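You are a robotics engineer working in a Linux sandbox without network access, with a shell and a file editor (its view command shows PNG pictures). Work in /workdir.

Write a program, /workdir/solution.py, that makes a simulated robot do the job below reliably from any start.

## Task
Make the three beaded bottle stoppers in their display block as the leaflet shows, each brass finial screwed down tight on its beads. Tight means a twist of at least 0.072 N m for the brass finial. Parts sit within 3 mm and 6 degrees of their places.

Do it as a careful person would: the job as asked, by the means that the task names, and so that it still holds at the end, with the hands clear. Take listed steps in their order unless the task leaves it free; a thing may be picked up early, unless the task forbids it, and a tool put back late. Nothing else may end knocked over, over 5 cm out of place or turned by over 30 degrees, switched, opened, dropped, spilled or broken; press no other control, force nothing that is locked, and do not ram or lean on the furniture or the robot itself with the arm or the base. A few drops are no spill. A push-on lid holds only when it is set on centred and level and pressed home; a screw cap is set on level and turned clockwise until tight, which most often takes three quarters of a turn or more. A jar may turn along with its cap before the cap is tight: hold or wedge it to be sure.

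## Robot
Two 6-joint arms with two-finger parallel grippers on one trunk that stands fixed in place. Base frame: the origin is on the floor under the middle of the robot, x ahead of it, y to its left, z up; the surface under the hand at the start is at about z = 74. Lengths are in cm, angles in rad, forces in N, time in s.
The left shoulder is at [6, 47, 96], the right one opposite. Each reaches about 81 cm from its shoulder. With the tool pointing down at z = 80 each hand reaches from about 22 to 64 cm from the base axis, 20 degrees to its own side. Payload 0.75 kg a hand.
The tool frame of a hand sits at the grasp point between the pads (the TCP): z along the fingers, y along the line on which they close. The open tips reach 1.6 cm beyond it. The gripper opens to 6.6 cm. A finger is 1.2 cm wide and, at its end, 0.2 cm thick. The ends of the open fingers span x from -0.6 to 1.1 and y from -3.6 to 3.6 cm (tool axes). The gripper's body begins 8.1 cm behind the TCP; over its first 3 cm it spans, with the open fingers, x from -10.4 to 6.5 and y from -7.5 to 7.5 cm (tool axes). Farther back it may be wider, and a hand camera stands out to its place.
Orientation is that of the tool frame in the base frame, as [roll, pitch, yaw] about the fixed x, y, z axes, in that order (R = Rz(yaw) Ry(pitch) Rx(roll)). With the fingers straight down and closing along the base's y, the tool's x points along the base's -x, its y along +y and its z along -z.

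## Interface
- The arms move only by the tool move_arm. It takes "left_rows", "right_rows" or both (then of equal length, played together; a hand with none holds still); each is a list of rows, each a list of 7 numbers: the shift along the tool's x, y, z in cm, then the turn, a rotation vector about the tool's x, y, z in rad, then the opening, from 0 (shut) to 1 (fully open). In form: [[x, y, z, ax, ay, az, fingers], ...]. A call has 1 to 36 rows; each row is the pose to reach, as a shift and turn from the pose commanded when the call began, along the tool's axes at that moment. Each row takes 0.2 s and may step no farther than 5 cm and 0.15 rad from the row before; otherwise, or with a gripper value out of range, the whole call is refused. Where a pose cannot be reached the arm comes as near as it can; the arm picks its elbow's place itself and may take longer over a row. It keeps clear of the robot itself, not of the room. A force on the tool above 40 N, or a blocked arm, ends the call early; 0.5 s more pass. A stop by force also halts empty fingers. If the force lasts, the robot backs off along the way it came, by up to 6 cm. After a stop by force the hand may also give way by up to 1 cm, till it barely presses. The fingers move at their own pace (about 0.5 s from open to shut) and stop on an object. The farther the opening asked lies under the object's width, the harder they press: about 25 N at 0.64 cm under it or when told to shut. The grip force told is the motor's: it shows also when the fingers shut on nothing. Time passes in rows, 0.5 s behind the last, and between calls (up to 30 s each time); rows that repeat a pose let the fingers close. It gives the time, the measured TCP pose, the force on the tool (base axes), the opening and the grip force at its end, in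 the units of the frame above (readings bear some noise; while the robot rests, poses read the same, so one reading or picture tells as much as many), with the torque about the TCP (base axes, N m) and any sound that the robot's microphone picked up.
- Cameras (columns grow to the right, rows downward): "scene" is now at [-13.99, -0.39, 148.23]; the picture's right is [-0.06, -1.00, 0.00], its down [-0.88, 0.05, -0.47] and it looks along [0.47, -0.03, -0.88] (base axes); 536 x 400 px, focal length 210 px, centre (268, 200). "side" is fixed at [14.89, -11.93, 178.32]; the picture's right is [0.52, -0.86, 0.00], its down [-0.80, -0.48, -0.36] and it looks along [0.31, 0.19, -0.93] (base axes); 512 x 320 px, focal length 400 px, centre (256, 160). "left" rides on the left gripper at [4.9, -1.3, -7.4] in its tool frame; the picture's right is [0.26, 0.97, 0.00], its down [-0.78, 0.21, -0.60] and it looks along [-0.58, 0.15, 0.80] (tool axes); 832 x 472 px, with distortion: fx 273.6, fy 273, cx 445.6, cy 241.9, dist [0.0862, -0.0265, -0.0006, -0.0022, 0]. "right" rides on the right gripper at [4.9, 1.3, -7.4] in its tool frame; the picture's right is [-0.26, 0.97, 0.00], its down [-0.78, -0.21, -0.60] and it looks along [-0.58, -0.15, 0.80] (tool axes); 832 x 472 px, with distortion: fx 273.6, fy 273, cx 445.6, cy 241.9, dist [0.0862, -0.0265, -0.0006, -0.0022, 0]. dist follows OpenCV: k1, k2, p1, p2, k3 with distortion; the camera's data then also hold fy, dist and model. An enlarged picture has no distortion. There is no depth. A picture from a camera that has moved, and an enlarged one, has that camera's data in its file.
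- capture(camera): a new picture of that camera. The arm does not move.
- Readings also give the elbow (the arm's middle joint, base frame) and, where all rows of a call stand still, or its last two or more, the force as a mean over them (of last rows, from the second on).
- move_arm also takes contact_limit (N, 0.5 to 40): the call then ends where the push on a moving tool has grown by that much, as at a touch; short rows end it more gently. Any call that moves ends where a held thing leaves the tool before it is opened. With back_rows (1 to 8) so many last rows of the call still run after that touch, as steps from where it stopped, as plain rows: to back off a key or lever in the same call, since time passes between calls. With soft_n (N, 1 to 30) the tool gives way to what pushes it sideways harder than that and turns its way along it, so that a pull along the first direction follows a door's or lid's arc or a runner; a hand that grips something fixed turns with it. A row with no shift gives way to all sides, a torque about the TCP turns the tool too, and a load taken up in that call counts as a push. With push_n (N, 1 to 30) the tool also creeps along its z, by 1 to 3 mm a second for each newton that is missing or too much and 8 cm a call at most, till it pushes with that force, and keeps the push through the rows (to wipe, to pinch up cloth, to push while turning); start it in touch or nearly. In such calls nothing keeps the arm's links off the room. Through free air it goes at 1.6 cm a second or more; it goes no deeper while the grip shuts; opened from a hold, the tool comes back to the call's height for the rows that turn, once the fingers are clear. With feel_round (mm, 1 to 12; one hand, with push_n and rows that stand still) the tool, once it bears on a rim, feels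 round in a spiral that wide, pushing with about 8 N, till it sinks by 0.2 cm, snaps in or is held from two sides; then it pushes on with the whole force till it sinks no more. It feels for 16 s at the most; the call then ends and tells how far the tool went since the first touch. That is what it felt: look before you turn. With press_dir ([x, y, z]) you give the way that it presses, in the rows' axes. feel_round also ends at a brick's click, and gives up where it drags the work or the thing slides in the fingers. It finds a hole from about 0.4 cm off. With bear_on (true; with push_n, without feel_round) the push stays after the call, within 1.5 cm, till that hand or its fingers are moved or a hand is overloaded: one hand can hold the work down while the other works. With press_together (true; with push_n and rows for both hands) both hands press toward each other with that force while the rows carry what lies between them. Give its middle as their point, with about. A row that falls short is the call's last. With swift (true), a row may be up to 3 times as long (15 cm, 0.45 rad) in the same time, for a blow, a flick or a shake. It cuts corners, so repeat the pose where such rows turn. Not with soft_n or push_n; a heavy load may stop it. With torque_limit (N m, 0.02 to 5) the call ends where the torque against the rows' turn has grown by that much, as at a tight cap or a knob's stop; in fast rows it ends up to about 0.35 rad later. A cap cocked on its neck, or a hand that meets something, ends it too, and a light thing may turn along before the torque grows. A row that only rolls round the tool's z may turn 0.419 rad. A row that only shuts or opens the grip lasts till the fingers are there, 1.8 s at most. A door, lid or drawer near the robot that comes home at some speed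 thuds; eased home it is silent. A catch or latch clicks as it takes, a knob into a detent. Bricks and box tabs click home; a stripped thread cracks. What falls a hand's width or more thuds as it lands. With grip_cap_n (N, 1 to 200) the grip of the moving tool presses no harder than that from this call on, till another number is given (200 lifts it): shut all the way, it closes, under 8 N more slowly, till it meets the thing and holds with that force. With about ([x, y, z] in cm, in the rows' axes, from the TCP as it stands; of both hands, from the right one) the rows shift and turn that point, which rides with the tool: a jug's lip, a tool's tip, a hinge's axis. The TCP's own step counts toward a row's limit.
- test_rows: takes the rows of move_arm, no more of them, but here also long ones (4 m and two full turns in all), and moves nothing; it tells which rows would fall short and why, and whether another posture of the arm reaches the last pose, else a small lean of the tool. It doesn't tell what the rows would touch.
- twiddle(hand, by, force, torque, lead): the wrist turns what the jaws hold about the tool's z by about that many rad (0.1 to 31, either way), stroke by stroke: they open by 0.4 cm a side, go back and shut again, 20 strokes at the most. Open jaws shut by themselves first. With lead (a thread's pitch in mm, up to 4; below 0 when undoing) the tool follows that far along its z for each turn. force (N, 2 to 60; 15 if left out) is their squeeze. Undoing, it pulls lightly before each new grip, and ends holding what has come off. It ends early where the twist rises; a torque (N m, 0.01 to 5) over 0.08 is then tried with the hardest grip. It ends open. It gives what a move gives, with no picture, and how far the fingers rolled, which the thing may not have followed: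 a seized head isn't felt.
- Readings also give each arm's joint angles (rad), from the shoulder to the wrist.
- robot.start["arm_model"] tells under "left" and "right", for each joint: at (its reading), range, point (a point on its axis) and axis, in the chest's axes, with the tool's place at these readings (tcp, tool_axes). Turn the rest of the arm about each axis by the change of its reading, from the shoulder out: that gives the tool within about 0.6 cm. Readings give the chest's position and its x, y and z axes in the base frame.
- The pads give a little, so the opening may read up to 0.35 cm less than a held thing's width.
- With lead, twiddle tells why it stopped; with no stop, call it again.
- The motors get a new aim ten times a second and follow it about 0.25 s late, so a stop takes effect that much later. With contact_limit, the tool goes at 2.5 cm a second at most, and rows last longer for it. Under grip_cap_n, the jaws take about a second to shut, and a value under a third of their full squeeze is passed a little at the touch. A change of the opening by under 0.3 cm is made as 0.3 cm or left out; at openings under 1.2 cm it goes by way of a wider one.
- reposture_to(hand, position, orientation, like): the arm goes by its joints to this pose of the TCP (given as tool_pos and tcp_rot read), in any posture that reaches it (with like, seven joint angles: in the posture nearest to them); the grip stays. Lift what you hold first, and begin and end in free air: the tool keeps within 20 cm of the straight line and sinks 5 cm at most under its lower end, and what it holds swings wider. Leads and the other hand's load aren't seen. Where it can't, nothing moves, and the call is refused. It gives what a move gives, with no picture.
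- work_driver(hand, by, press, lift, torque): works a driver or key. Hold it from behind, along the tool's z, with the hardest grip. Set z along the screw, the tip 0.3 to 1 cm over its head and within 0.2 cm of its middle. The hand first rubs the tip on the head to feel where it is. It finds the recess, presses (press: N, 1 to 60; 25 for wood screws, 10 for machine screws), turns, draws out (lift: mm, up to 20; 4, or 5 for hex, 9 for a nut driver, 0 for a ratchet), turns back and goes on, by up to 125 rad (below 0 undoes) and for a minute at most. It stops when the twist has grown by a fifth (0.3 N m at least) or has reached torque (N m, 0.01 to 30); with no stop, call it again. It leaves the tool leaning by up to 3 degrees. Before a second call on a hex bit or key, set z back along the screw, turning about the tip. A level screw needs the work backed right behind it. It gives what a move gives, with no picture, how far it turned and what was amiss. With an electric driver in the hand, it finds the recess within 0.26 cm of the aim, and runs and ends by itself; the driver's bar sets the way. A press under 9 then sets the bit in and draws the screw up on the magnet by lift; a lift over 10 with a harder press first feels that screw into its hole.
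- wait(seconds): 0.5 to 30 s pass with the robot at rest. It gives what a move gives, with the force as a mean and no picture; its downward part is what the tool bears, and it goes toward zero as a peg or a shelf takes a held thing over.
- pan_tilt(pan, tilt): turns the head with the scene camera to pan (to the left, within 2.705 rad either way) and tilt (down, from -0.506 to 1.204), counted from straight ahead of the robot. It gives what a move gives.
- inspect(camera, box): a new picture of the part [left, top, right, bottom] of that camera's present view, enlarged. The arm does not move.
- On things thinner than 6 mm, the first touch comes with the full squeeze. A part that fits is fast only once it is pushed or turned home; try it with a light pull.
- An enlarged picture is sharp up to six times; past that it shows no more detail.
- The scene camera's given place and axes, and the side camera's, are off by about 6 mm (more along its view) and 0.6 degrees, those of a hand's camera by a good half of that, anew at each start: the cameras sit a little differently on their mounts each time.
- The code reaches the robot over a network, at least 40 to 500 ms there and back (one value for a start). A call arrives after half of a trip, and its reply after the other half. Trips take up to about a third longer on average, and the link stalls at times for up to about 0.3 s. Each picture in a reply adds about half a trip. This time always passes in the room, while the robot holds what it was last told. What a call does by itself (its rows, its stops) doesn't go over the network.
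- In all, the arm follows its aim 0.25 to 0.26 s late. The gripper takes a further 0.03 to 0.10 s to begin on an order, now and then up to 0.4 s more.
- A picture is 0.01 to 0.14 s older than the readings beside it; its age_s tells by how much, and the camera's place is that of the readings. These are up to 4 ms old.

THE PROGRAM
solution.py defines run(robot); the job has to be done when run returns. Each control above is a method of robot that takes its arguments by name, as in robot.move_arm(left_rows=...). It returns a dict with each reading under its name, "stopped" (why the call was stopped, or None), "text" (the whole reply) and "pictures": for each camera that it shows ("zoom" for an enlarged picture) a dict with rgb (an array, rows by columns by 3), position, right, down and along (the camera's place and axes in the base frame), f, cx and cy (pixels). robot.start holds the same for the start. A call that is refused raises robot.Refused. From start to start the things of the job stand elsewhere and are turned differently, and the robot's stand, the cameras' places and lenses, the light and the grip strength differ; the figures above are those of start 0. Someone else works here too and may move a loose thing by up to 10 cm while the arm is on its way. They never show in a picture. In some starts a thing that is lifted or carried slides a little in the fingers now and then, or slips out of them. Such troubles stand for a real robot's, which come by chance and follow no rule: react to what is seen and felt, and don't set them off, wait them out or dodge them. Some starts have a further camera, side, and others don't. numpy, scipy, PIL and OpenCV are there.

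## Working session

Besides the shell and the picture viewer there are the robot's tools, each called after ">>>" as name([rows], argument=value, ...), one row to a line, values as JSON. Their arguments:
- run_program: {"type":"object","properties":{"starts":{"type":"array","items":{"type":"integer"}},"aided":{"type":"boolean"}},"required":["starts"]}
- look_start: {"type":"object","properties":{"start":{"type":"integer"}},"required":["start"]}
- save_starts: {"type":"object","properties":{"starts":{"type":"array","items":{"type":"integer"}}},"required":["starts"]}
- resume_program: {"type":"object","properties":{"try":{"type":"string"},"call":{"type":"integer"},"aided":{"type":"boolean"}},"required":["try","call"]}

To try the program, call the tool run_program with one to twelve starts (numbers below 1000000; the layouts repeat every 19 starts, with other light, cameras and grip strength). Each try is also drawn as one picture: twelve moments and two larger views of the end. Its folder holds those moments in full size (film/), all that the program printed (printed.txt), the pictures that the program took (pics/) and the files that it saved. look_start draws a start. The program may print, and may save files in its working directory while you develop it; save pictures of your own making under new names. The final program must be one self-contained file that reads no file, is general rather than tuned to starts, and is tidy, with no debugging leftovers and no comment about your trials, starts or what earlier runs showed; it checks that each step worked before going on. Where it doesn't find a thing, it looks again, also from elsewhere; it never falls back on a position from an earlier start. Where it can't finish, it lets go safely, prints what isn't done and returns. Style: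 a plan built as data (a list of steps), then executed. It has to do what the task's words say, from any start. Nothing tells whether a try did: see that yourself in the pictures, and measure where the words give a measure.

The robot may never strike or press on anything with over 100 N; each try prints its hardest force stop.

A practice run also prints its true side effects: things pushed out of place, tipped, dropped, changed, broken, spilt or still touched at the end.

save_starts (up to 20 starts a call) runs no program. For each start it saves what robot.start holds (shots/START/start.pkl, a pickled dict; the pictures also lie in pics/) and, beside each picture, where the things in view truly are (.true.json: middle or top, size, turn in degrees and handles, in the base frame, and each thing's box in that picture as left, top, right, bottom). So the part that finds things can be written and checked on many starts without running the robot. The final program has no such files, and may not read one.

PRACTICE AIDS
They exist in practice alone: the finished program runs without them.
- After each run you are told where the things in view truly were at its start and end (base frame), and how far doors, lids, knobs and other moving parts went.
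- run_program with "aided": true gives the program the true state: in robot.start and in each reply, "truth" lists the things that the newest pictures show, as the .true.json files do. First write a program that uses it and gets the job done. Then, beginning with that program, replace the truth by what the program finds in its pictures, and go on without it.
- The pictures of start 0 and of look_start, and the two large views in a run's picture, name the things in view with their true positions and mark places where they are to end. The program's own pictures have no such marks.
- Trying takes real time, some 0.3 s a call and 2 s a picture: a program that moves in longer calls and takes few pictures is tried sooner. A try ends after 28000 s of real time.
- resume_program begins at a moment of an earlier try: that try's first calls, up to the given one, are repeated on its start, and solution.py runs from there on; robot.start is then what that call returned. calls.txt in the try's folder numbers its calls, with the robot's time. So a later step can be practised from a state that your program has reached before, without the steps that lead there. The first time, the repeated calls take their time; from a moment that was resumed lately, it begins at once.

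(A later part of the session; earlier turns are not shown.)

```bash
cd /workdir/src; cat a_base.py e_room.py
```

```text
"""Assemble three beaded bottle stoppers in their display block.

Lengths are in cm, angles in rad and forces in N, all in the robot's base frame.
"""
import heapq
import itertools
from contextlib import suppress
from dataclasses import dataclass, field

import cv2
import numpy as np
from scipy.optimize import linear_sum_assignment
from scipy.spatial import ConvexHull
from scipy.spatial.transform import Rotation

HANDS = ("left", "right")
EX, EY, UP = np.eye(3)
DEG = np.pi / 180
FULL_OPEN = 6.6
TABLE_HEIGHT = 74.0


class Trouble(Exception):
    """A step did not go as planned."""


class Astray(Trouble):
    """The block, or what stands in it, is not where it was."""


# ------------------------------------------------------------------ geometry

def norm(v):
    return np.sqrt(np.square(v).sum(-1))


def unit(v):
    return np.asarray(v, float) / np.maximum(norm(v), 1e-12)[..., None]


def spin(vector):
    """Rotation matrix of a rotation vector."""
    return cv2.Rodrigues(np.asarray(vector, float))[0]


def spin_of(matrix):
    """Rotation vector of a rotation matrix."""
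    return Rotation.from_matrix(matrix).as_rotvec()


def about(axis, angles):
    """Rotation matrices about the base axis with that index."""
    i, j = (axis + 1) % 3, (axis + 2) % 3
    matrix = np.zeros(np.shape(angles) + (3, 3))
    matrix[..., axis, axis] = 1
    matrix[..., i, i] = matrix[..., j, j] = np.cos(angles)
    matrix[..., j, i] = np.sin(angles)
    matrix[..., i, j] = -np.sin(angles)
    return matrix


def angle_between(a, b):
    return np.arccos(np.clip(unit(a) @ unit(b), -1, 1))


def swing(a, b):
    """Shortest rotation that takes direction a to direction b."""
    return spin(unit(np.cross(a, b)) * angle_between(a, b))


def wrap(angle, period=2 * np.pi):
    return (angle + period / 2) % period - period / 2


def level(heading):
    return np.array([np.cos(heading), np.sin(heading), 0.0])


def heading_of(v):
    return np.arctan2(v[1], v[0])


def aim(heading, lean):
    """Tool axes with level jaws, the fingers leaning from straight down toward a heading."""
    return about(2, heading) @ about(1, np.pi - lean)


@dataclass
class Pose:
    p: np.ndarray
    R: np.ndarray = field(default_factory=lambda: np.eye(3))

    def __matmul__(self, other):
        return Pose(self.p + self.R @ other.p, self.R @ other.R)

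    @property
    def axis(self):
        return self.R[..., 2]

    def inverse(self):
        return Pose(-self.R.T @ self.p, self.R.T)

    def place(self, points):
        return np.asarray(points, float) @ self.R.T + self.p

    def local(self, points):
        return (np.asarray(points, float) - self.p) @ self.R

    def shifted(self, by):
        return Pose(self.p + by, self.R)

    def raised(self, height):
        return self.shifted(UP * height)

    def nudged(self, gap):
        """Turned on the spot and shifted, by a turn and a shift in base axes."""
        return Pose(self.p + gap[3:], spin(gap[:3]) @ self.R)

    def gap_to(self, other):
        return np.r_[spin_of(other.R @ self.R.T), other.p - self.p]

    def toward(self, other, share):
        return self.nudged(share * self.gap_to(other))


# ---------------------------------------------------------------- kinematics

class Kinematics:
    """One arm: shoulder, elbow and a roll-bend-roll wrist, and how far it lies from its readings."""

    JOINTS = [0, 1, 3, 4, 5, 6]
    # Spread of the error terms: joint zeros, sag of four joints, camera turn and shift.
    ERROR_SPREAD = np.r_[[1.5 * DEG] * 3, [3 * DEG] * 3, [0.5 * DEG] * 4, [0.4 * DEG] * 3, [0.3] * 3]

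    def __init__(self, model, chest):
        points = np.array(model["point"])[self.JOINTS] + chest
        mirror = np.sign(model["axis"][0][2])
        self.signs = np.array([mirror, 1, 1, mirror, 1, mirror])
        self.limits = np.sort(np.array(model["range"])[self.JOINTS] * self.signs[:, None])
        yaw, pitch = self.joints_of(model["at"])[:2]
        self.shoulder = points[1]
        self.upper = (points[2] - points[1]) @ about(2, yaw) @ about(1, pitch) * [1, 0, 1]
        self.fore, self.hand = norm(points[4] - points[2]), norm(np.array(model["tcp"]) + chest - points[4])
        self.reach = norm(self.upper) + self.fore
        self.errors = np.zeros(len(self.ERROR_SPREAD))

    def joints_of(self, reading):
        return np.array(reading)[self.JOINTS] * self.signs

    def links(self, q):
        """Elbow, wrist and tool pose at one set of joint angles or at many."""
        q = np.asarray(q)
        heading = about(2, q[..., 0])
        forearm = heading @ about(1, q[..., 1] + q[..., 2])
        axes = forearm @ about(2, q[..., 3]) @ about(1, q[..., 4]) @ about(2, q[..., 5])
        elbow = self.shoulder + heading @ about(1, q[..., 1]) @ self.upper
        wrist = elbow + self.fore * forearm[..., 2]
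        return elbow, wrist, Pose(wrist + self.hand * axes[..., 2], axes)

    def tool(self, q):
        return self.links(q)[2]

    def spare(self, pose):
        """How much farther the wrist could stretch than this pose needs."""
        return self.reach - norm(pose.p - self.hand * pose.axis - self.shoulder)

    def solutions(self, pose, margin=0.12):
        """The elbow-up joint angles that reach a pose, with the wrist bent either way."""
        wrist = pose.p - self.hand * pose.axis - self.shoulder
        span, upper = norm(wrist), norm(self.upper)
        if not 10 < span < self.reach:
            return []
        slope = np.arctan2(norm(wrist[:2]), wrist[2])
        rise = np.arccos((upper ** 2 + span ** 2 - self.fore ** 2) / (2 * upper * span))
        drop = np.arccos((self.fore ** 2 + span ** 2 - upper ** 2) / (2 * self.fore * span))
        yaw, pitch = heading_of(wrist), slope - rise - np.arctan2(self.upper[0], self.upper[2])
        rest = (about(2, yaw) @ about(1, slope + drop)).T @ pose.R
        roll, twist = np.arctan2(rest[1, 2], rest[0, 2]), np.arctan2(rest[2, 1], -rest[2, 0])
        bend = np.arccos(np.clip(rest[2, 2], -1, 1))
        wrists = [(roll, bend, twist), (wrap(roll + np.pi), -bend, wrap(twist + np.pi))]
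        found = [np.array([yaw, pitch, slope + drop - pitch, *angles]) for angles in wrists]
        lower, upper = self.limits.T + self.errors[:6] + margin * np.outer([1, -1], [1, 0.25, 1, 1, 1, 1])
        return [q for q in found if np.all((lower < q) & (q < upper))]

    def solve(self, pose, near, margin=0.12):
        """The solution nearest to the given angles, or None out of reach."""
        return min(self.solutions(pose, margin), key=lambda q: norm(q - near), default=None)

    def loads(self, q):
        """Gravity's torque on shoulder, elbow, forearm roll and wrist bend, in units of a usual load."""
        elbow, wrist, tool = self.links(q)
        upper, fore, hand = elbow - self.shoulder, wrist - elbow, 8 * tool.axis
        across = about(2, q[0])[:, 1]
        bend_axis = spin(unit(fore) * q[3]) @ across
        levers = np.array([2.5 * upper + 1.5 * fore + hand, 1.5 * fore + hand, hand, hand])
        axes = np.array([across, across, unit(fore), bend_axis])
        return (axes[:, 1] * levers[:, 0] - axes[:, 0] * levers[:, 1]) / [70, 40, 8, 8]

    def bend(self, q, errors=None):
        """How far the true joint angles lie from these readings."""
        errors = self.errors if errors is None else errors
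        return errors[:6] + np.r_[0, errors[6:10] * self.loads(q), 0]

    def reading_for(self, q):
        return q - self.bend(q - self.errors[:6])

    def true_camera(self, q, told, errors=None):
        errors = self.errors if errors is None else errors
        mount = Pose(errors[13:16], spin(errors[10:13])) @ self.tool(q).inverse() @ told
        return self.tool(q + self.bend(q, errors)) @ mount

    def lead(self, q, motion):
        """How far an aim must lie from the joints, against their sag and friction, to move them that way."""
        shoulder, elbow = self.loads(q)[:2]
        sag = np.array([0, -0.5 - 14 * shoulder, -1 - 7 * elbow, 0, 0, 0])
        friction = np.array([1.5, 1 + 9.5 * abs(shoulder), 6.5 + 1.5 * abs(elbow), 3, 3, 3])
        return 1e-3 * (sag + friction * np.clip(motion / [0.001, 0.0015, 0.002, 0.003, 0.003, 0.003], -1, 1))


# ------------------------------------------------------------------- cameras

class View:
    """A picture with the camera that took it."""

    def __init__(self, picture, camera):
        self.camera, self.joints, self.fingers = camera, None, []
        self.rgb = np.ascontiguousarray(picture["rgb"], np.uint8)
        axes = np.array([picture["right"], picture["down"], picture["along"]], float).T
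        self.told = self.pose = Pose(np.array(picture["position"], float), spin(spin_of(axes)))
        self.focal = np.array([picture["f"], picture.get("fy", picture["f"])], float)
        self.centre = np.array([picture["cx"], picture["cy"]], float) - 0.5
        self.lens = np.array(picture.get("dist", np.zeros(5)), float)
        self.size = np.array(self.rgb.shape[1::-1])

    @property
    def screens(self):
        """The fingers that ride in front of the camera."""
        return [(shape, self.pose @ pose) for shape, pose in self.fingers]

    def project(self, points):
        local = self.pose.local(points)
        flat = local[..., :2] / np.maximum(local[..., 2:], 1e-3)
        if self.lens.any():
            k1, k2, p1, p2, _ = self.lens
            x, y = flat[..., 0], flat[..., 1]
            r2 = np.minimum(x * x + y * y, 3.2)
            gain = 1 + k1 * r2 + k2 * r2 * r2
            flat = np.stack([x * gain + 2 * p1 * x * y + p2 * (r2 + 2 * x * x),
                             y * gain + 2 * p2 * x * y + p1 * (r2 + 2 * y * y)], -1)
        return flat * self.focal + self.centre

    def flat(self, pixels):
        """Pixels as points on the plane one unit ahead of the camera."""
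        flat = (np.asarray(pixels, float).reshape(-1, 2) - self.centre) / self.focal
        if self.lens.any():
            flat = cv2.undistortPointsIter(flat[:, None], np.eye(3), self.lens, None, None, (3, 30, 1e-9))[:, 0]
        return flat

    def shows(self, points, margin=0):
        pixels = self.project(points)
        ahead = self.pose.local(points)[..., 2] > 1
        return ahead & np.all((pixels >= margin) & (pixels < self.size - 1 - margin), axis=-1)

    def scale_at(self, point):
        """Pixels per cm at that point."""
        return self.focal[0] / self.pose.local(point)[..., 2]


def meet(origins, rays):
    """The point nearest to all the rays."""
    across = np.eye(3) - rays[:, :, None] * rays[:, None, :]
    return np.linalg.solve(across.sum(0) + 1e-9 * np.eye(3), np.einsum("nij,nj->i", across, origins))


# ---------------------------------------------------------------- collisions

def finger_balls():
    """Balls (x, y, z, radius) that fill the finger on the tool's +y side."""
    balls = []
    for z in (1.48, 1.1, 0.7, 0.2, -0.5, -1.4, -2.5, -3.8, -5.2, -6.8):
        share = min((1.6 - z) / 6.3, 1)
        radius = 0.1 + 1.35 * share
        balls += [(x, radius, z, radius)
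                  for x in np.linspace(-0.3 - 2.9 * share + radius, 0.7 + 2.3 * share - radius, 4)]
    return np.array(balls)


FINGER_BALLS = finger_balls()
HAND_BALLS = np.array([(x, y, -9.0, 1.9) for x in (-1.2, 1.2) for y in np.linspace(-6.4, 6.4, 7)]
                      + [(x, y, z, 1.7) for x, z in ((5.2, -8.4), (3.4, -9.6)) for y in (-1.3, 1.3)]
                      + [(x, y, z, 2.5) for x, z in ((-4.5, -12.5), (-7.4, -12.0), (-9.7, -11.9)) for y in (-1.5, 1.5)]
                      + [(0, 0, z, 4.2) for z in (-13, -16.5, -20)])


class Obstacles:
    """Things as prisms with rounded sides, and the balls of an arm that stands by."""

    def __init__(self, things, balls):
        prisms = [(pose.place(body.middle), pose.R, body.half - [body.rounding, body.rounding, 0], body.rounding,
                   shape.padding) for shape, pose in things for body in shape.bodies]
        prisms += [(ball[:3], np.eye(3), np.zeros(3), 0, ball[3] + 1.5) for ball in balls]
        self.middles, self.axes, self.halves, self.roundings, self.paddings = map(np.array, zip(*prisms))
        self.halves = np.maximum(self.halves, 0)

    def distances(self, points, which=slice(None)):
        over = abs((points - self.middles[which, None]) @ self.axes[which]) - self.halves[which, None]
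        beside = (np.hypot(np.maximum(over[..., 0], 0), np.maximum(over[..., 1], 0))
                  + np.minimum(np.maximum(over[..., 0], over[..., 1]), 0) - self.roundings[which, None])
        return (np.hypot(np.maximum(beside, 0), np.maximum(over[..., 2], 0))
                + np.minimum(np.maximum(beside, over[..., 2]), 0) - self.paddings[which, None])

    def gaps(self, balls, enough=2.5):
        """The free room round each of these balls, up to enough."""
        anchors = balls[::12, :3]
        spans = norm(balls[:, None, :3] - anchors)
        near = self.distances(anchors).min(1) < np.max(spans.min(1) + balls[:, 3]) + enough
        return np.minimum(self.distances(balls[:, :3], near).min(0, initial=np.inf) - balls[:, 3], enough)


# ---------------------------------------------------------------------- arms

class Arm:
    """An arm and its hand, driven in true joint angles."""

    STRIDE = np.array([3.0, 0.11, 0.16])

    def __init__(self, robot, hand, readings):
        self.robot, self.hand, self.readings = robot, hand, readings
        self.side = 1 if hand == "left" else -1
        self.kinematics = Kinematics(robot.start["arm_model"][hand], np.array(robot.start["chest position"]))
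        self.lens = View(robot.start["pictures"][hand], hand)
        self.mount = self.told.inverse() @ self.lens.told
        self.aimed, self.target, self.width = self.told, self.joints, FULL_OPEN
        self.trim, self.load = np.zeros(6), None

    def reading(self, name):
        return self.readings[f"{self.hand}_{name}"]

    @property
    def told(self):
        return Pose(np.array(self.reading("tool_pos")), Rotation.from_euler("xyz", self.reading("tcp_rot")).as_matrix())

    @property
    def read_joints(self):
        """The joint readings, made finer by those of the tool."""
        rough = self.kinematics.joints_of(self.reading("joint angles"))
        fine = self.kinematics.solve(self.told, rough, -1.0)
        return rough if fine is None or norm(fine - rough) > 0.2 else fine

    @property
    def joints(self):
        return self.read_joints + self.kinematics.bend(self.read_joints)

    @property
    def pose(self):
        return self.kinematics.tool(self.joints)

    @property
    def opening(self):
        return self.reading("opening")

    def call(self, name, **arguments):
        try:
            reply = getattr(self.robot, name)(**arguments)
        except self.robot.Refused as refusal:
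            raise Trouble(f"{name} was refused: {refusal}") from None
        self.readings.update({key: value for key, value in reply.items() if key != "pictures"})
        return reply

    def balls(self, q, opening, load=None):
        """Balls that hold the arm at these joint angles, with a part (shape, pose in the hand) if given."""
        elbow, wrist, tool = self.kinematics.links(q)
        finger = FINGER_BALLS + [0, opening / 2, 0, 0]
        hand = [finger, finger * [1, -1, 1, 1], HAND_BALLS]
        if load:
            hand.append(np.c_[load[1].place(load[0].balls[:, :3]), load[0].balls[:, 3]])
        hand = np.concatenate(hand)
        links = np.r_[np.linspace(wrist, elbow, 7)[1:], np.linspace(elbow, self.kinematics.shoulder, 5)[1:]]
        return np.r_[np.c_[tool.place(hand[:, :3]), hand[:, 3]], np.c_[links, np.full(len(links), 4.5)]]

    def solve(self, pose, near=None):
        q = self.kinematics.solve(pose, self.target if near is None else near, 0.0)
        if q is None:
            raise Trouble(f"the {self.hand} hand can't reach {pose.p.round(1)}")
        return q

    def sweep(self, start, end):
        """Joint angles along a straight line in the joints, a row apart."""
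        dense = np.linspace(start, end, 25)
        tools = self.kinematics.tool(dense)
        turns = norm(np.diff(tools.R, axis=0).reshape(-1, 9)) / np.sqrt(2)
        steps = np.c_[norm(np.diff(tools.p, axis=0)), turns, abs(np.diff(dense, axis=0)).max(1)]
        rows = np.r_[0, np.cumsum((steps / self.STRIDE).max(1) + 1e-9)]
        marks = np.linspace(0, rows[-1], int(rows[-1]) + 2)[1:]
        return [start + (end - start) * share for share in np.interp(marks, rows, np.linspace(0, 1, 25))]

    def trace(self, poses):
        """Joint angles that follow these poses from the present target on."""
        path = [self.target]
        for pose in poses:
            q = self.solve(pose, path[-1])
            if abs(q - path[-1]).max() > 1.2:
                raise Trouble(f"the {self.hand} wrist would flip")
            path.append(q)
        return path[1:]

    def follow(self, path, free=True):
        """Play joint angles as rows. In free air, what is left of the way teaches the trim."""
        last, aims = self.read_joints, []
        for q in path:
            q = self.kinematics.reading_for(q)
            aims.append(self.kinematics.tool(q + self.kinematics.lead(q, q - last) + self.trim))
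            last = q
        self.play(aims + aims[-1:])
        self.target = path[-1]
        if free and abs(last - self.read_joints).max() < 0.1:
            self.trim = np.clip(self.trim + 0.35 * (last - self.read_joints), -0.04, 0.04)

    def play(self, aims):
        poses = [self.aimed]
        for pose in aims:
            gap = poses[-1].gap_to(pose)
            count = int(max(norm(gap[:3]) / 0.145, norm(gap[3:]) / 4.8)) + 1
            poses += [poses[-1].toward(pose, (n + 1) / count) for n in range(count)]
        for first in range(1, len(poses), 36):
            batch = poses[first:first + 36]
            rows = [np.r_[self.aimed.local(pose.p), spin_of(self.aimed.R.T @ pose.R), self.width / FULL_OPEN].tolist()
                    for pose in batch]
            stopped = self.call("move_arm", **{f"{self.hand}_rows": rows}, **EXTRA)["stopped"]
            self.aimed = batch[-1]
            if stopped:
                self.aimed, self.target = self.told, self.joints
                raise Trouble(f"the {self.hand} arm stopped: {stopped}")

    def reposture(self, q):
        """Let the robot go to these joint angles by itself, which also sets its aim afresh."""
        reading = self.kinematics.reading_for(q)
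        pose, like = self.kinematics.tool(reading), np.insert(reading * self.kinematics.signs, 2, 0)
        stopped = self.call("reposture_to", hand=self.hand, position=pose.p.tolist(), like=like.tolist(),
                            orientation=Rotation.from_matrix(pose.R).as_euler("xyz").tolist())["stopped"]
        self.aimed, self.target = (self.told, self.joints) if stopped else (pose, q)

    def line(self, *stations, pace=1.0, free=True):
        """Go straight through these poses, so many cm a row."""
        poses = [self.kinematics.tool(self.target)]
        for station in stations:
            gap = poses[-1].gap_to(station)
            count = int(max(norm(gap[:3]) / 0.1, norm(gap[3:]) / pace)) + 1
            poses += [poses[-1].toward(station, (n + 1) / count) for n in range(count)]
        self.follow(self.trace(poses[1:]), free)

    def settle(self, pose, point=np.zeros(3), tries=3):
        """Go on until the readings put that point of the tool where the pose has it, or nearly."""
        for _ in range(tries):
            if norm((self.pose.place(point) - pose.place(point)) * [1, 1, 0.7]) < 0.11:
                return
            self.line(pose)
        if norm(self.pose.place(point) - pose.place(point)) > 0.7:
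            raise Trouble(f"the {self.hand} hand does not get to its place")

    def grip(self, width):
        self.width = min(width, FULL_OPEN)
        self.play([self.aimed])

    def camera_at(self, q):
        reading = self.kinematics.reading_for(q)
        return self.kinematics.true_camera(reading, self.kinematics.tool(reading) @ self.mount)

    def look(self, points=None):
        """A picture from the hand's camera, enlarged to the given points."""
        if points is None:
            view = View(self.call("capture", camera=self.hand)["pictures"][self.hand], self.hand)
        else:
            self.lens.pose, size = self.camera_at(self.joints), self.lens.size
            pixels = self.lens.project(points)
            half = size * np.clip(np.max(np.ptp(pixels, axis=0) / size), 1 / 6, 1) / 2
            middle = np.clip((pixels.min(0) + pixels.max(0)) / 2, half, size - half)
            box = np.rint(np.r_[middle - half, middle + half]).astype(int).tolist()
            view = View(self.call("inspect", camera=self.hand, box=box)["pictures"]["zoom"], self.hand)
        view.joints = self.read_joints
        view.pose = self.kinematics.true_camera(view.joints, view.told)
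        view.fingers = fingers_of(view.pose.inverse() @ self.pose, self.opening)
        return view
EXTRA = {}  #DEV
```

```bash
cd /workdir/src; cat f_cell.py h_planner.py c_shapes.py
```

```text
# ---------------------------------------------------------------- work place

TRAVEL_GAP = 2.0
PARKING = (30, 44, 104, -52, 30)
EASY_JOINTS = np.array([0, 0, 1.4, 0, 1.5, 0])
TRUNK = Shape("trunk", [Body(corners_of((-20, 10), (-20, 20), (0, 160)), 999)])
UNEXPLORED = Shape("unexplored", [Body(corners_of((0, 99), (-99, 99), (0, 83)), 999)])


@dataclass(eq=False)
class Part:
    shape: Shape
    colour: str
    pose: Pose = None
    hole: int = None
    last_seen: np.ndarray = None

    def __str__(self):
        return f"{self.colour} {self.shape.name}"

    def lose(self):
        if self.pose is not None:
            self.last_seen, self.pose = self.pose.p, None


class Cell:
    """Both arms and what is known of the table, with the ways between its things."""

    def __init__(self, robot, parts):
        readings = {key: value for key, value in robot.start.items() if key != "pictures"}
        self.arms = [Arm(robot, hand, readings) for hand in HANDS]
        self.parts, self.block, self.board, self.leaflet = parts, None, None, None
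        self.fixtures = [(UNEXPLORED, Pose(np.zeros(3)))]
        self.table = Pose(np.array([60, 0, TABLE_HEIGHT]))

    def other(self, arm):
        return self.arms[arm is self.arms[0]]

    def ground(self, places):
        """Height of the surface at these places."""
        height = self.table.p[2]
        for shape, pose in ((BOARD, self.board), (BLOCK, self.block)):
            offsets = (np.asarray(places)[..., :2] - pose.p[:2]) @ pose.R[:2, :2]
            height = np.where(np.all(abs(offsets) < shape.bodies[0].half[:2] + 0.3, axis=-1), pose.p[2], height)
        return height

    def things(self, without=()):
        known = [(TABLE, self.table), (BOARD, self.board), (BLOCK, self.block), (LEAFLET, self.leaflet)]
        known += [(part.shape, part.pose) for part in self.parts if part not in without]
        return [(shape, pose) for shape, pose in known if pose is not None] + self.fixtures

    def screens(self, without=()):
        """The things that can hide a part from a camera."""
        return [(shape, pose) for shape, pose in self.things(without) if shape not in (TABLE, BOARD, LEAFLET, REST)]

    def seat(self, shape, hole):
        return self.block.place(HOLES[hole] + shape.seat * UP)

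    def stack(self, hole):
        """The parts in a hole, from the bottom up."""
        return sorted((part for part in self.parts if part.hole == hole), key=lambda part: part.shape.seat)

    def mouth(self, hole, shape):
        """Where a part meets its hole or its rod."""
        return self.block.place(HOLES[hole] + (shape is not STEM) * (STEM.seat + STEM.top) * UP)

    def laid(self, shape, pose):
        """How a part comes to rest that is let go just over the board."""
        return shape.standing(pose.p, rested(shape, pose, 0.45).R, self.board.p[2])

    def obstacles(self, arm, without=(), parked=False, extra=()):
        """All that this arm must keep off, with the other arm where it is or where it parks."""
        other = self.other(arm)
        balls = other.balls(self.station(other, *PARKING) if parked else other.target, FULL_OPEN)
        return Obstacles(self.things(without) + [(TRUNK, Pose(np.zeros(3))), *extra], balls[4::2])

    def station(self, arm, x, y, z, heading, lean):
        """Joint angles for a place that is given for the left hand, in cm and degrees."""
        pose = Pose(np.array([x, arm.side * y, z], float), aim(arm.side * heading * DEG, lean * DEG))
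        return arm.solve(pose, EASY_JOINTS)

    def route(self, arm, goal, opening):
        """The shortest of some sweeps to the goal that stay clear, directly or over higher places.

        Near an end that is in a tight place the gap may be small, but it should grow with the distance.
        """
        obstacles, kinematics = self.obstacles(arm), arm.kinematics

        def gap(q):
            return obstacles.gaps(arm.balls(q, opening, arm.load)).min()

        def exits(q):
            tool = kinematics.tool(q)
            shifts = [4 * UP, 8 * UP, 14 * UP, -2.5 * tool.axis, 5 * UP - 2.5 * tool.axis]
            ways = [kinematics.solve(tool.shifted(shift), q) for shift in shifts]
            ways += [q - [0, angle, 0, 0, 0, 0] for angle in (0.12, 0.25, 0.45)]
            return [q] + [way for way in ways if way is not None and abs(way - q).max() < 1]

        def clear(i, j, growth):
            if (i, j, growth) not in known:
                path = np.array([stops[i]] + arm.sweep(stops[i], stops[j]))
                known[i, j, growth] = all(
                    gap(q) >= min(TRAVEL_GAP, *(free - 0.1 + growth * norm(kinematics.tool(q).p - place) for place, free in ends))
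                    for q in np.r_[path[1:], (path[1:] + path[:-1]) / 2])
            return known[i, j, growth]

        ends, known = [(kinematics.tool(q).p, gap(q)) for q in (arm.target, goal)], {}
        outs, ins = exits(arm.target), exits(goal)
        stops = outs + ins + [self.station(arm, *PARKING)]
        ways = [list(dict.fromkeys([0, i, *home, j, len(outs)])) for home in ([], [len(stops) - 1])
                for i in range(len(outs)) for j in range(len(outs), len(outs) + len(ins))]
        ways = sorted(([*zip(way, way[1:])] for way in ways), key=lambda legs: sum(norm(stops[i] - stops[j]) + 0.1 for i, j in legs))
        for growth, legs in itertools.product((0.15, 0.05, 0.0), ways):
            if all(clear(i, j, growth) for i, j in legs):
                return [q for i, j in legs for q in arm.sweep(stops[i], stops[j])]
        raise Trouble(f"no clear way for the {arm.hand} arm")

    def travel(self, arm, goal, width=None):
        """Go to the goal once the other arm is parked. The jaws take the given width on the way."""
        self.park(self.other(arm))
        self.go(arm, goal, arm.width if width is None else width)

    def go(self, arm, goal, width):
        path = self.route(arm, goal, max(arm.opening, width))
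        arm.width = width
        arm.follow(path)
        if abs(arm.joints - goal).max() > 0.5:
            arm.reposture(goal)

    def park(self, arm):
        home = self.station(arm, *PARKING)
        if abs(arm.target - home).max() > 0.15:
            self.go(arm, home, FULL_OPEN)

    def draw_back(self):
        """Open the hands that are at work and draw them back along their fingers."""
        for arm in self.arms:
            if self.obstacles(arm).gaps(arm.balls(arm.joints, arm.opening)).min() < 1.0:
                arm.grip(max(arm.opening + 0.8, arm.width))
                arm.line(arm.pose.shifted(-3.0 * arm.pose.axis))


# ------------------------------------------------------------ planning grips

LEANS = np.arange(-35, 51, 5) * DEG
HEADINGS = np.arange(-180, 180, 15) * DEG
STAND_OFF, LIFT, JAW_PLAY = 3.5, 3.0, 1.3
HOVER = 1.2


def hand_at(shape, pose, axes):
    """Where a tool with these axes holds a part at that pose."""
    return Pose(pose.place(shape.hold * UP) - axes @ [0.22, 0, shape.depth], axes)


def release_of(shape):
    """Height over its seat at which a part is let go."""
    return {STEM: 0.55, FINIAL: 0.45}.get(shape, 0.25)


@dataclass
class Reach:
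    """A hand with a part between its jaws. Its joints are those at the part, drawn back, and lifted.

    A snug reach, for a part in a tight place, holds it with the very tips and opens the jaws less.
    """
    arm: Arm
    lean: float
    tool: Pose
    part: Pose
    lift: float = LIFT
    cost: float = 0.0
    final: bool = False
    snug: bool = False
    joints: list = None

    @property
    def grip(self):
        return self.tool.inverse() @ self.part

    def opening(self, shape):
        return shape.width + JAW_PLAY - 0.4 * self.snug

    def is_near(self):
        """Whether the arm stands about where this reach begins."""
        return abs(self.joints[1] - self.arm.target).max() < 0.22

    def solve(self):
        """Whether the arm can do it. Stretched and twisted postures add to the cost."""
        kinematics = self.arm.kinematics
        poses = [self.tool, self.tool.shifted(-STAND_OFF * self.tool.axis), self.tool.raised(self.lift)]
        spare, self.joints = min(map(kinematics.spare, poses)), []
        for pose in poses if spare > 0.4 else []:
            q = kinematics.solve(pose, self.joints[0] if self.joints else EASY_JOINTS)
            if q is not None and abs(q[4]) > 0.2 and all(abs(q - other).max() < 0.8 for other in self.joints):
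                self.joints.append(q)
        if len(self.joints) < 3:
            return False
        roll, bend, twist = abs(self.joints[0][3:])
        self.cost += (0.25 * max(2.5 - spare, 0) + 0.08 * (roll + twist) + max(0.5 - bend, 0)
                      + 0.4 * abs(self.lean - 30 * DEG))
        return True


def room_for(obstacles, arm, q, opening):
    """The arm's free room at these joints. The fingers may all but touch, the rest keeps off."""
    gaps = obstacles.gaps(arm.balls(q, opening))
    return min(gaps[:2 * len(FINGER_BALLS)].min() + 0.1, gaps[2 * len(FINGER_BALLS):].min() - 0.5)


class Planner:
    """Finds the cheapest row of picks and puts that brings a part to a hole, or just out of the way.

    Parts are put down in between to change hands, to turn them, or to stand them up.
    """

    def __init__(self, cell, part, hole, whim=0.0, extra=()):
        self.cell, self.part, self.shape, self.hole, self.whim = cell, part, part.shape, hole, whim
        self.obstacles = {arm: cell.obstacles(arm, [part], True, extra) for arm in cell.arms}
        self.spots = self.free_spots()

    def free_spots(self):
        places = self.cell.board.place(corners_of(np.arange(-13, -3, 1.5), np.arange(-36, 37, 1.5), (0,)))
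        rooms = Obstacles(self.cell.screens([self.part]) + self.cell.fixtures, []).distances(places + UP).min(0)
        places = places[rooms > self.shape.radius + 2.5]
        wishes = np.array([(34, y) for y in (0, -12, 12, -26, 26)])
        return places[np.unique(norm(places[:, None, :2] - wishes).argmin(0))] if len(places) else []

    def picks(self, pose, snug=False):
        turned = abs(pose.axis[2]) > 0.99 and self.shape is not CUBE
        turns = HEADINGS if turned else HEADINGS[::12 if self.shape is STEM else 6]
        for arm, turn, lean in itertools.product(self.cell.arms, turns, LEANS):
            tool = hand_at(self.shape, pose, aim(heading_of(pose.R[:, 1]) - np.pi / 2 + turn, lean))
            tool = tool.raised(snug * (1.45 - self.shape.depth))
            endwise = abs(tool.R[:, 1] @ pose.axis) > 0.3
            yield Reach(arm, lean, tool, pose, cost=0.4 * endwise + 2.5 * snug, snug=snug)

    def puts(self, pick):
        shape, arm, grip = self.shape, pick.arm, pick.grip
        leans = {pick.lean: 0}
        for end in [grip, grip @ Pose(np.zeros(3), about(0, np.pi))][:1 + shape.reversible]:
            lean = np.arctan2(-end.axis[0], -end.axis[2])
            if abs(end.axis[1]) > 0.1 or not -36 * DEG < lean < 76 * DEG:
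                continue
            if shape is not STEM and lean < 73 * DEG:
                leans[min(lean, LEANS[-1])] = 1.5 * max(lean - LEANS[-1], 0)
            if self.hole is not None and (shape is not FINIAL or 0 < lean < 45 * DEG):
                place = self.cell.seat(shape, self.hole) + release_of(shape) * UP
                lift = self.cell.mouth(self.hole, shape)[2] + HOVER - shape.bottom - place[2]
                for seat in (Pose(place, aim(heading, lean) @ end.R) for heading in HEADINGS):
                    yield Reach(arm, lean, seat @ end.inverse(), seat, lift, final=True)
        for (lean, risk), spot, heading in itertools.product(leans.items(), self.spots, HEADINGS):
            rest = shape.standing(spot, aim(heading, lean) @ grip.R, spot[2] + 0.1)
            yield Reach(arm, lean, rest @ grip.inverse(), rest, cost=1.5 + risk, final=self.hole is None)

    def crowding(self, reach, picking):
        """The cost of tight room and of a poor view, or None where the arm would hit something."""
        arm, opening = reach.arm, reach.opening(self.shape)
        at, back, lifted = reach.joints
        ways = [at, (at + back) / 2, back, lifted, at + (lifted - at) * 0.8 / reach.lift]
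        rooms = [room_for(self.obstacles[arm], arm, q, opening) for q in ways]
        unseen = picking and hidden(reach.part.p[None], arm.camera_at(back), self.cell.screens([self.part]), 0.2)[0]
        if min(rooms) < -0.4 * reach.snug or unseen:
            return None
        return 1.2 * max(0.8 - min(rooms[1:]), 0) + 3 * reach.snug * max(0.3 - rooms[0], 0)

    def can_pick(self):
        return any(self.crowding(reach, True) is not None for reach in filter(Reach.solve, self.picks(self.part.pose)))

    def outcome(self, way):
        """What a way leads to: a grip in a hand, or a pose on the board."""
        last = way[-1]
        if len(way) % 2:
            return last.arm, round(last.lean, 2), tuple(last.grip.axis.round(1))
        pose = rested(self.shape, last.part, 0.45)
        return tuple(pose.p[:2].round()), tuple(pose.R.round(1).ravel())

    def next_reaches(self, way):
        if len(way) % 2:
            return self.puts(way[-1])
        if not way:
            return itertools.chain(self.picks(self.part.pose), self.picks(self.part.pose, snug=True))
        return self.picks(self.cell.laid(self.shape, way[-1].part))

    def best(self, begun=()):
        """Cost and reaches of the cheapest way. Room is only measured for the reaches that come up."""
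        queue, order, seen = [(0.0, 0, list(begun), True)], itertools.count(1), set()
        while queue:
            cost, _, way, measured = heapq.heappop(queue)
            if way and not way[-1].final and self.outcome(way) in seen:
                continue
            if not measured:
                extra = self.crowding(way[-1], len(way) % 2)
                if extra is not None:
                    heapq.heappush(queue, (cost + extra, next(order), way, True))
            elif way and way[-1].final:
                return cost, way
            elif len(way) < 8:
                seen.add(self.outcome(way) if way else None)
                for reach in filter(Reach.solve, self.next_reaches(way)):
                    extra = 0.0 if not way and reach.is_near() else 0.3 + self.whim * np.random.random()
                    heapq.heappush(queue, (cost + reach.cost + extra, next(order), way + [reach], False))
        return np.inf, None


# -------------------------------------------------------------------- shapes

def lathe(profile, sides=32):
    """Corners of a body turned about z from a list of (radius, height)."""
    return np.array([radius * level(turn) + height * UP
                     for radius, height in profile for turn in np.arange(sides) * 2 * np.pi / sides])


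def arc(radius, middle, first, last, steps):
    """Profile of a ball between two latitudes."""
    return [(radius * np.cos(a), middle + radius * np.sin(a)) for a in np.linspace(first, last, steps)]


def corners_of(*spans):
    return np.array(list(itertools.product(*spans)), float)


def circle(radius, centre, facing=None):
    """Edge samples of a circle on a face, or round a wall when no facing is given."""
    return np.array([[centre + radius * out, np.cross(UP, out) * radius * np.pi / 16] + 2 * [
        out if facing is None else facing] for out in lathe([(1, 0)])])


class Body:
    """A convex body: the planes of its faces, and edge samples as (point, run, normal, other normal)."""

    def __init__(self, corners, pitch=0.16):
        hull, edges = ConvexHull(corners), []
        for face, neighbours in enumerate(hull.neighbors):
            for k, other in enumerate(neighbours):
                normals = hull.equations[[face, other], :3]
                if other > face and normals[0] @ normals[1] < 0.9999:
                    start, end = corners[np.delete(hull.simplices[face], k)]
                    count = int(np.ceil(norm(end - start) / pitch))
                    run = (end - start) / count
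                    edges += [[start + run * (n + 0.5), run, *normals] for n in range(count)]
        self.corners, self.edges = corners, np.array(edges)
        self.planes = np.unique(hull.equations.round(4), axis=0)
        self.middle, self.half = (corners.max(0) + corners.min(0)) / 2, np.ptp(corners, axis=0) / 2
        self.radius = norm(corners - self.middle).max()
        widest = norm((corners - self.middle)[:, :2]).max()
        self.rounding = widest if widest < 1.2 * self.half[:2].min() else 0

    def hides(self, eye, points, swell):
        """Which of the points lie behind the body, once that is grown by the swell."""
        rays = points - eye
        near = norm(np.cross(unit(rays), self.middle - eye)) < self.radius + swell
        rates = rays[near] @ self.planes[:, :3].T
        times = (swell - self.planes @ np.r_[eye, 1]) / np.where(rates == 0, 1e-9, rates)
        near[near] = np.where(rates < 0, times, 0).max(1, initial=0) < np.where(rates < 0, 1, times).min(1, initial=1)
        return near


class Shape:
    """A thing made of convex bodies, with the lines that show on it.

    A part also has the attitudes in which it rests, the height of its seat over the block, and its grip:
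    the width, the height on the part, and how far beyond the TCP that height is held.
    """

    def __init__(self, name, bodies, lines=(), padding=0.2, attitudes=(), seat=0.0, width=0.0, hold=0.0, depth=0.95,
                 reversible=True):
        self.name, self.bodies, self.padding, self.attitudes, self.seat = name, bodies, padding, attitudes, seat
        self.width, self.hold, self.depth, self.reversible = width, hold, depth, reversible
        self.edges = np.concatenate([body.edges for body in bodies] + list(lines))
        fold = np.sum(self.edges[:, 2] * self.edges[:, 3], axis=1)
        self.sharp = (fold < np.cos(32 * DEG)) | (fold > 0.99999)
        self.corners = np.concatenate([body.corners for body in bodies])
        self.bottom, self.top = self.corners[:, 2].min(), self.corners[:, 2].max()
        self.radius = norm(self.corners).max()
        self.balls = np.array([(0, 0, body.middle[2] + z * max(body.half[2] - body.half[0], 0), body.half[0])
                               for body in bodies for z in (-1, 0, 1)])

    def standing(self, place, axes, ground):
        """The pose in which it rests on the ground with those axes."""
        return Pose(np.r_[place[:2], ground - (self.corners @ axes[2]).min()], axes)


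def bore(radius):
    return [circle(radius, 0.9 * end * UP, end * UP) for end in (-1, 1)]


def rounded_box(half, radius):
    corner = np.unique(abs(lathe(arc(radius, 0, 0, np.pi / 2, 4), 12)).round(6), axis=0)
    return np.concatenate([(corner + half - radius) * signs for signs in corners_of(*[(-1, 1)] * 3)])


def leaning(tilt, step, whole=360):
    """Axes whose z is tilted by so many degrees, toward headings a step apart."""
    return [about(2, heading * DEG) @ about(1, tilt * DEG) for heading in range(0, whole, step)]


CUBE = Shape("cube", [Body(rounded_box(np.array([0.925, 0.925, 0.895]), 0.1))], bore(0.29),
             attitudes=leaning(0, 15, 90) + leaning(90, 15, 180), seat=2.3, width=1.85)
ROUND = Shape("round", [Body(lathe(arc(1.146, 0, -0.9, 0.9, 9)))], bore(0.345),
              attitudes=leaning(0, 360) + leaning(55, 24) + leaning(75, 24) + leaning(90, 20, 180), seat=4.1, width=2.3)
BARREL = Shape("barrel", [Body(lathe([(0.755, 0.9 * end), (0.865, 0.785 * end), (0.865, 0.54 * end), (0.81, 0.45 * end)]))
                          for end in (-1, 1)] + [Body(lathe([(0.81, -0.45), (0.865, -0.36), (0.865, 0.36), (0.81, 0.45)]))],
               bore(0.34), attitudes=leaning(0, 360) + leaning(90, 18, 180), seat=5.9, width=1.73)
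FINIAL = Shape("finial", [Body(lathe([(0.81, -0.85), (0.81, 0.15)] + [(r, 0.15 + 0.77 * z) for r, z in arc(0.795, 0, 0.2, 1.45, 6)]))],
               [circle(0.81, 0.15 * UP)], attitudes=leaning(0, 360) + leaning(90, 18) + leaning(180, 360), seat=7.65, width=1.6, depth=1.08, reversible=False)
STEM = Shape("stem", [Body(lathe([(1.5, -1.9), (1.5, -0.7)], 6)), Body(lathe([(0.19, -0.7), (0.19, 5.33)], 16)),
                      Body(lathe([(0.55, -5.34), (0.81, -4.94), (0.88, -1.9)]))]
             + [Body(lathe([(0.94, z - 0.14), (0.94, z + 0.14)])) for z in (-3.0, -3.7, -4.4)],
             attitudes=leaning(88, 12), seat=2.1, width=3.0, hold=-1.35, depth=0.7, reversible=False)
COLLAR, ROD = Shape("collar", STEM.bodies[:1]), Shape("rod", STEM.bodies[1:2])
HOLES = np.outer([7, 0, -7], EY)
BLOCK = Shape("block", [Body(corners_of((-3.16, 3.16), (-10.98, 10.98), (-3.55, 0)), 0.4),
                        Body(corners_of((-3.95, 3.95), (-11.5, 11.5), (-4.2, -3.55)), 0.4)],
              [circle(1.025, hole, UP) for hole in HOLES])
BOARD = Shape("board", [Body(corners_of((-16, 16), (-40, 40), (-1.2, -0.2)), 1.0),
                        Body(corners_of((-15.6, 15.6), (-39.6, 39.6), (-0.2, 0)), 1.0)], padding=0)
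TABLE = Shape("table", [Body(corners_of((-45, 45), (-150, 150), (-9, 0)), 99)], padding=0)
LEAFLET = Shape("leaflet", [Body(corners_of((0, 0.2), (-21, 21), (0.25, 30.25)), 1.0)], padding=0.4)
REST = Shape("rest", [Body(corners_of((0, 1.3), (-1.2, 1.2), (-4.6, 3.2)), 9)], padding=0)
FINGERS = [Shape("finger", [
    Body(np.r_[corners_of((-0.3, 0.7), (0, 0.2 * side), (1.6,)), corners_of((-2.8, 2.0), (0, 2.7 * side), (-4.8,))], 9),
    Body(np.r_[corners_of((0, 2.75), (0, 2.9 * side), (-6, -4.2)), corners_of((-2, 2.3), (0, 2.9 * side), (-8,))], 9)])
    for side in (-1, 1)]


def fingers_of(tool, opening):
    return [(finger, tool @ Pose(EY * side * opening / 2)) for finger, side in zip(FINGERS, (-1, 1))]


def hidden(points, camera, things, swell):
    """Which of the points any of the things hides from a camera at that pose."""
    behind = np.zeros(len(points), bool)
    for shape, pose in things:
        eye, local = pose.local(camera.p), pose.local(points)
        for body in shape.bodies:
            behind |= body.hides(eye, local, swell)
    return behind


def outline(things, view, screens=(), count=120):
    """Evenly spread samples of the things' edges that show: points, pixels and normals in the picture."""
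    edges = []
    for shape, pose in things:
        ahead = np.einsum("nsj,nj->ns", shape.edges[:, 2:], unit(pose.local(view.pose.p) - shape.edges[:, 0]))
        rim = ahead.prod(1) < 0
        edge = shape.edges[rim | (shape.sharp & (ahead.min(1) > 0.1))]
        edges.append(np.stack([pose.place(edge[:, 0]), edge[:, 1] @ pose.R.T], 1))
    points, runs = np.concatenate(edges).transpose(1, 0, 2)
    runs = view.project(points + runs / 2) - view.project(points - runs / 2)
    lengths = np.cumsum(norm(runs) * view.shows(points, 3))
    picks = np.searchsorted(lengths, (np.arange(count) + 0.5) / count * lengths[-1])
    picks = picks[view.shows(points[picks], 3)]
    picks = picks[~hidden(points[picks], view.pose, things, -0.02)]
    picks = picks[~hidden(points[picks], view.pose, screens, 0.08)]
    return points[picks], view.project(points[picks]), unit(runs[picks, ::-1] * [1, -1])
```

```bash
cd /workdir/src; cat ck.py env.py ed.py t28.py; cat d_fit.py | sed -n 1,145p; tail -5 /workdir/runs/023_start42/log.txt
```

```text
# load a checkpoint offline
import glob,os,sys
os.chdir('/tmp')
for f in sorted(glob.glob('/workdir/src/[a-j]_*.py'))+['/workdir/src/spy.py','/workdir/src/dv.py']: exec(compile(open(f).read(),f,'exec'))
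def load(run,k):
    global SPY
    SPY=None
    n,(job,plan,first,undone)=_U(open(f'/workdir/runs/{run}/ck/{k:02d}.pkl','rb')).load(); return job,plan
import glob
for f in sorted(glob.glob('/workdir/src/[a-j]_*.py'))+['/workdir/src/dv.py']: exec(compile(open(f).read(),f,'exec'))
import os; os.chdir('/workdir/src')
def sub(f,a,b,n=1):
    s=open(f).read(); assert s.count(a)>=1,(f,a); open(f,'w').write(s.replace(a,b) if n==0 else s.replace(a,b,n))
def between(f,a,b,new):
    s=open(f).read(); i=s.index(a); j=s.index(b,i) if b else len(s); open(f,'w').write(s[:i]+new+s[j:])
import re,sys,numpy as np,pickle
from scipy.spatial.transform import Rotation as Ro
for run in sys.argv[1:]:
    d=pickle.load(open(f'/workdir/runs/{run}/spy.pkl','rb')); rows=[]
    for l in open(f'/workdir/runs/{run}/log.txt'):
        m=re.search(r' M +(a|s) (\S*) ?net (\S+) stem (\S+)',l)
        if m:
            r=d['log'][int(l.split()[0])-d['offset']][2]
            R=Ro.from_euler('xyz',r['right_tcp_rot']).as_matrix(); T=np.array(r['right_wrist_torque']); F=np.array(r['right_force'])
            Ta=T-np.cross(R@[.0022,0,.0108],F); h=np.cross(R[:,1],[0,0,1]); h/=np.linalg.norm(h)
            if m[1]=='a': rows.append([])
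            rows[-1].append((Ta[2],float(m[3]),float(m[4]),Ta@h,Ta@R[:,1],F@h,F@R[:,1],F[2]))
    print(run)
    for r in rows:
        r=np.array(r); print('net %4d..%4d dstem %3d |'%(r[0,1],r[-1,1],r[-1,2]-r[0,2]),' '.join('%3d'%(100*x) for x in r[:,0]),'| Tz %.3f Mh %.3f My %.3f Fh %.1f Fy %.1f Fz %.1f'%tuple(r[2:,[0,3,4,5,6,7]].mean(0)))


# ------------------------------------------------------------- model fitting

BEARINGS = 8


def spread(turn, shift, axes=np.eye(3)):
    """How far a pose may be off: turns about and shifts along those axes, one column for each."""
    return np.kron(np.eye(2), axes) * np.r_[np.ones(3) * turn, np.ones(3) * shift]


def moved(pivot, step):
    """The motion that turns about the pivot and shifts it."""
    return Pose(pivot).nudged(step) @ Pose(-pivot)


def flow(view, points, pivot, modes):
    """How the points' pixels move with each mode."""
    motion = np.cross(modes[:3].T[:, None], points - pivot) + modes[3:].T[:, None]
    return (view.project(points + 0.01 * motion) - view.project(points)) * 100


class Patch:
    """The edges in a part of a picture, at a scale where the given length spans about a pixel."""

    def __init__(self, view, centre, radius, grain, screens):
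        self.view, scale = view, view.scale_at(centre)
        self.screens = [thing for thing in view.screens + screens if hidden(centre[None], view.pose, [thing], radius)[0]]
        self.zoom = min(1.5, 1 / (grain * scale))
        self.corner = np.clip(view.project(centre) - 1.5 * radius * scale, 0, view.size - 8).astype(int)
        end = np.clip(view.project(centre) + 1.5 * radius * scale, self.corner + 8, view.size).astype(int)
        image = np.sqrt(view.rgb[self.corner[1]:end[1], self.corner[0]:end[0]] + np.float32(10))
        image = cv2.resize(image, None, fx=self.zoom, fy=self.zoom,
                           interpolation=cv2.INTER_AREA if self.zoom < 1 else cv2.INTER_CUBIC)
        image = cv2.GaussianBlur(image, (0, 0), 0.6 * max(1, self.zoom))
        self.slopes = np.concatenate([cv2.Scharr(image, -1, *way, scale=1 / 32) for way in ((1, 0), (0, 1))], axis=2)
        self.faint = 0.05 + 1.5 * np.percentile(norm(self.slopes), 25)
        self.maps = {}

    def local(self, pixels):
        return (pixels - self.corner + 0.5) * self.zoom - 0.5

    def crests(self, pixels, normals, reach):
        """Along each normal: offsets, and the strength of the edges that cross it there."""
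        offsets = np.arange(-reach - 1, reach + 1.1, 0.5)
        spots = (self.local(pixels)[:, None] + offsets[:, None] * normals[:, None]).astype(np.float32)
        slopes = np.stack([cv2.remap(np.ascontiguousarray(half), spots, None, cv2.INTER_LINEAR)
                           for half in np.split(self.slopes, 2, axis=2)], -1)
        across = norm(np.einsum("nscj,nj->nsc", slopes, normals))
        along = norm(np.einsum("nscj,nj->nsc", slopes, normals[:, ::-1] * [1, -1]))
        before, here, after = across[:, :-2], across[:, 1:-1], across[:, 2:]
        crest = (here > before) & (here >= after)
        fine = np.where(crest, (after - before) / np.maximum(4 * here - 2 * before - 2 * after, 1e-6), 0)
        strength = np.maximum(here - along[:, 1:-1], 0) ** 2 * crest
        return offsets[1:-1] + 0.5 * fine, strength / (strength + self.faint ** 2)

    def nearness(self, reach):
        """For each bearing of a normal: how near each pixel lies to a strong edge of that bearing."""
        if reach not in self.maps:
            rows, columns = np.indices(self.slopes.shape[:2], np.float32)
            maps = []
            for bearing in np.arange(BEARINGS) * np.pi / BEARINGS:
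                c, s = np.float32([np.cos(bearing), np.sin(bearing)])
                across = norm(c * self.slopes[..., :3] + s * self.slopes[..., 3:])
                along = norm(s * self.slopes[..., :3] - c * self.slopes[..., 3:])
                beside = [cv2.remap(across, columns + way * c, rows + way * s, cv2.INTER_LINEAR) for way in (-1, 1)]
                strength = np.maximum(across - 1.5 * along, 0) ** 2 * (across >= np.maximum(*beside))
                strength /= strength + np.float32(2 * self.faint) ** 2
                grown = cv2.dilate(strength, cv2.getStructuringElement(cv2.MORPH_ELLIPSE, (2 * reach + 1,) * 2))
                maps.append(cv2.GaussianBlur(grown, (0, 0), 0.7 * reach))
            self.maps[reach] = np.array(maps)
        return self.maps[reach]


@dataclass
class Fit:
    motion: Pose
    score: float


def search(things, pivot, modes, patches, rounds=((2, 1200), (2, 400), (1, 400), (1, 300))):
    """A random search over the modes for the state in which the things' outlines meet most edges."""
    random, count = np.random.default_rng(0), modes.shape[1]
    state, root = np.zeros(count), 1.2 * np.eye(count)
    for reach, tries in rounds:
        motion, steps = moved(pivot, modes @ state), random.normal(size=(tries, count)) @ root
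        steps[0] = 0
        scores, total = np.zeros(tries), 1
        for patch in patches:
            points, pixels, normals = outline([(shape, motion @ pose) for shape, pose in things], patch.view, patch.screens, 60)
            flows = flow(patch.view, points, motion.place(pivot), modes) * patch.zoom
            maps = patch.nearness(reach)
            spots = np.rint(patch.local(pixels) + np.tensordot(steps, flows, 1)).astype(int)
            spots = np.clip(spots, 0, np.array(maps.shape[:0:-1]) - 1)
            bearings = np.rint(heading_of(normals.T) / np.pi * BEARINGS).astype(int) % BEARINGS
            scores += maps[bearings, spots[..., 1], spots[..., 0]].sum(1)
            total += len(points)
        best = np.argsort(0.004 * norm(state + steps) ** 2 - scores / total)[:16]
        scatter = steps[best] - steps[best[0]]
        state, root = state + steps[best[0]], np.linalg.cholesky(scatter.T @ scatter / 24 + 1e-3 * np.eye(count)).T
    return state, scores[best[0]] / total


def polish(things, pivot, modes, patches, state, reaches):
    """Least squares on the edges next to the outlines. Gives the state and the share of outline that is met."""
    for reach in reaches:
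        motion = moved(pivot, modes @ state)
        normal, pull, met, total = np.eye(len(state)), -state, 0.0, 10.0
        for patch in patches:
            points, pixels, normals = outline([(shape, motion @ pose) for shape, pose in things], patch.view, patch.screens)
            if len(points):
                offsets, strength = patch.crests(pixels, normals, np.ceil(2 * reach))
                weights = strength * np.exp(-0.5 * (offsets / reach) ** 2)
                rows, best = np.arange(len(points)), weights.argmax(1)
                weight, miss = weights[rows, best], offsets[rows, best]
                rates = np.einsum("mnj,nj->nm", flow(patch.view, points, motion.place(pivot), modes), normals) * patch.zoom
                normal += rates.T * weight @ rates / reach ** 2
                pull += rates.T * weight @ miss / reach ** 2
                met, total = met + weight.sum(), total + len(points)
        state = state + np.linalg.solve(normal, pull)
    return state, met / total


class Looker:
    """Fits models to the pictures of one place."""

    def __init__(self, views, centre, radius, screens=(), grains=(0.1, 0.04)):
        self.views = [view for view in views if view.pose.local(centre)[2] > 3]
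        self.coarse, self.fine = ([Patch(view, centre, radius, grain, list(screens)) for view in self.views]
                                  for grain in grains)

    def glance(self, shape, pose, slack):
        """Roughly how well the shape fits when it is only shifted."""
        modes = spread(0, slack)[:, 3:5]
        return search([(shape, pose)], pose.p, modes, self.coarse, ((1, 600),))[1]

    def fit(self, things, pivot, modes, seek=True):
        modes = modes[:, norm(modes.T) > 0]
        state = np.zeros(modes.shape[1])
        if seek:
            state, _ = search(things, pivot, modes, self.coarse)
        state, _ = polish(things, pivot, modes, self.coarse, state, (1.5, 1.0))
        state, score = polish(things, pivot, modes, self.fine, state, (2.0, 1.4, 1.0, 1.0))
        return Fit(moved(pivot, modes @ state), score)
 405  713.4    turn cube [(0.61, -28), (0.5, 39), (0.7, 55), (0.69, 60)]
 405  713.4    base [(0.64, array([-0.18, -0.08,  0.  ]))]
 405  713.4    part 0.73 [ 0.    0.    0.   -0.18 -0.11 -0.05]
 405  713.4    watch gap 0.11 followed 103 [-0.18 -0.11  0.12]  | true [51.9, -4.1, 87.1] yaw -105.0 tilt 0 stem [51.9, -4.1, 81.5] yaw -30.0 tilt 0
 407  718.3 ==== END
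```

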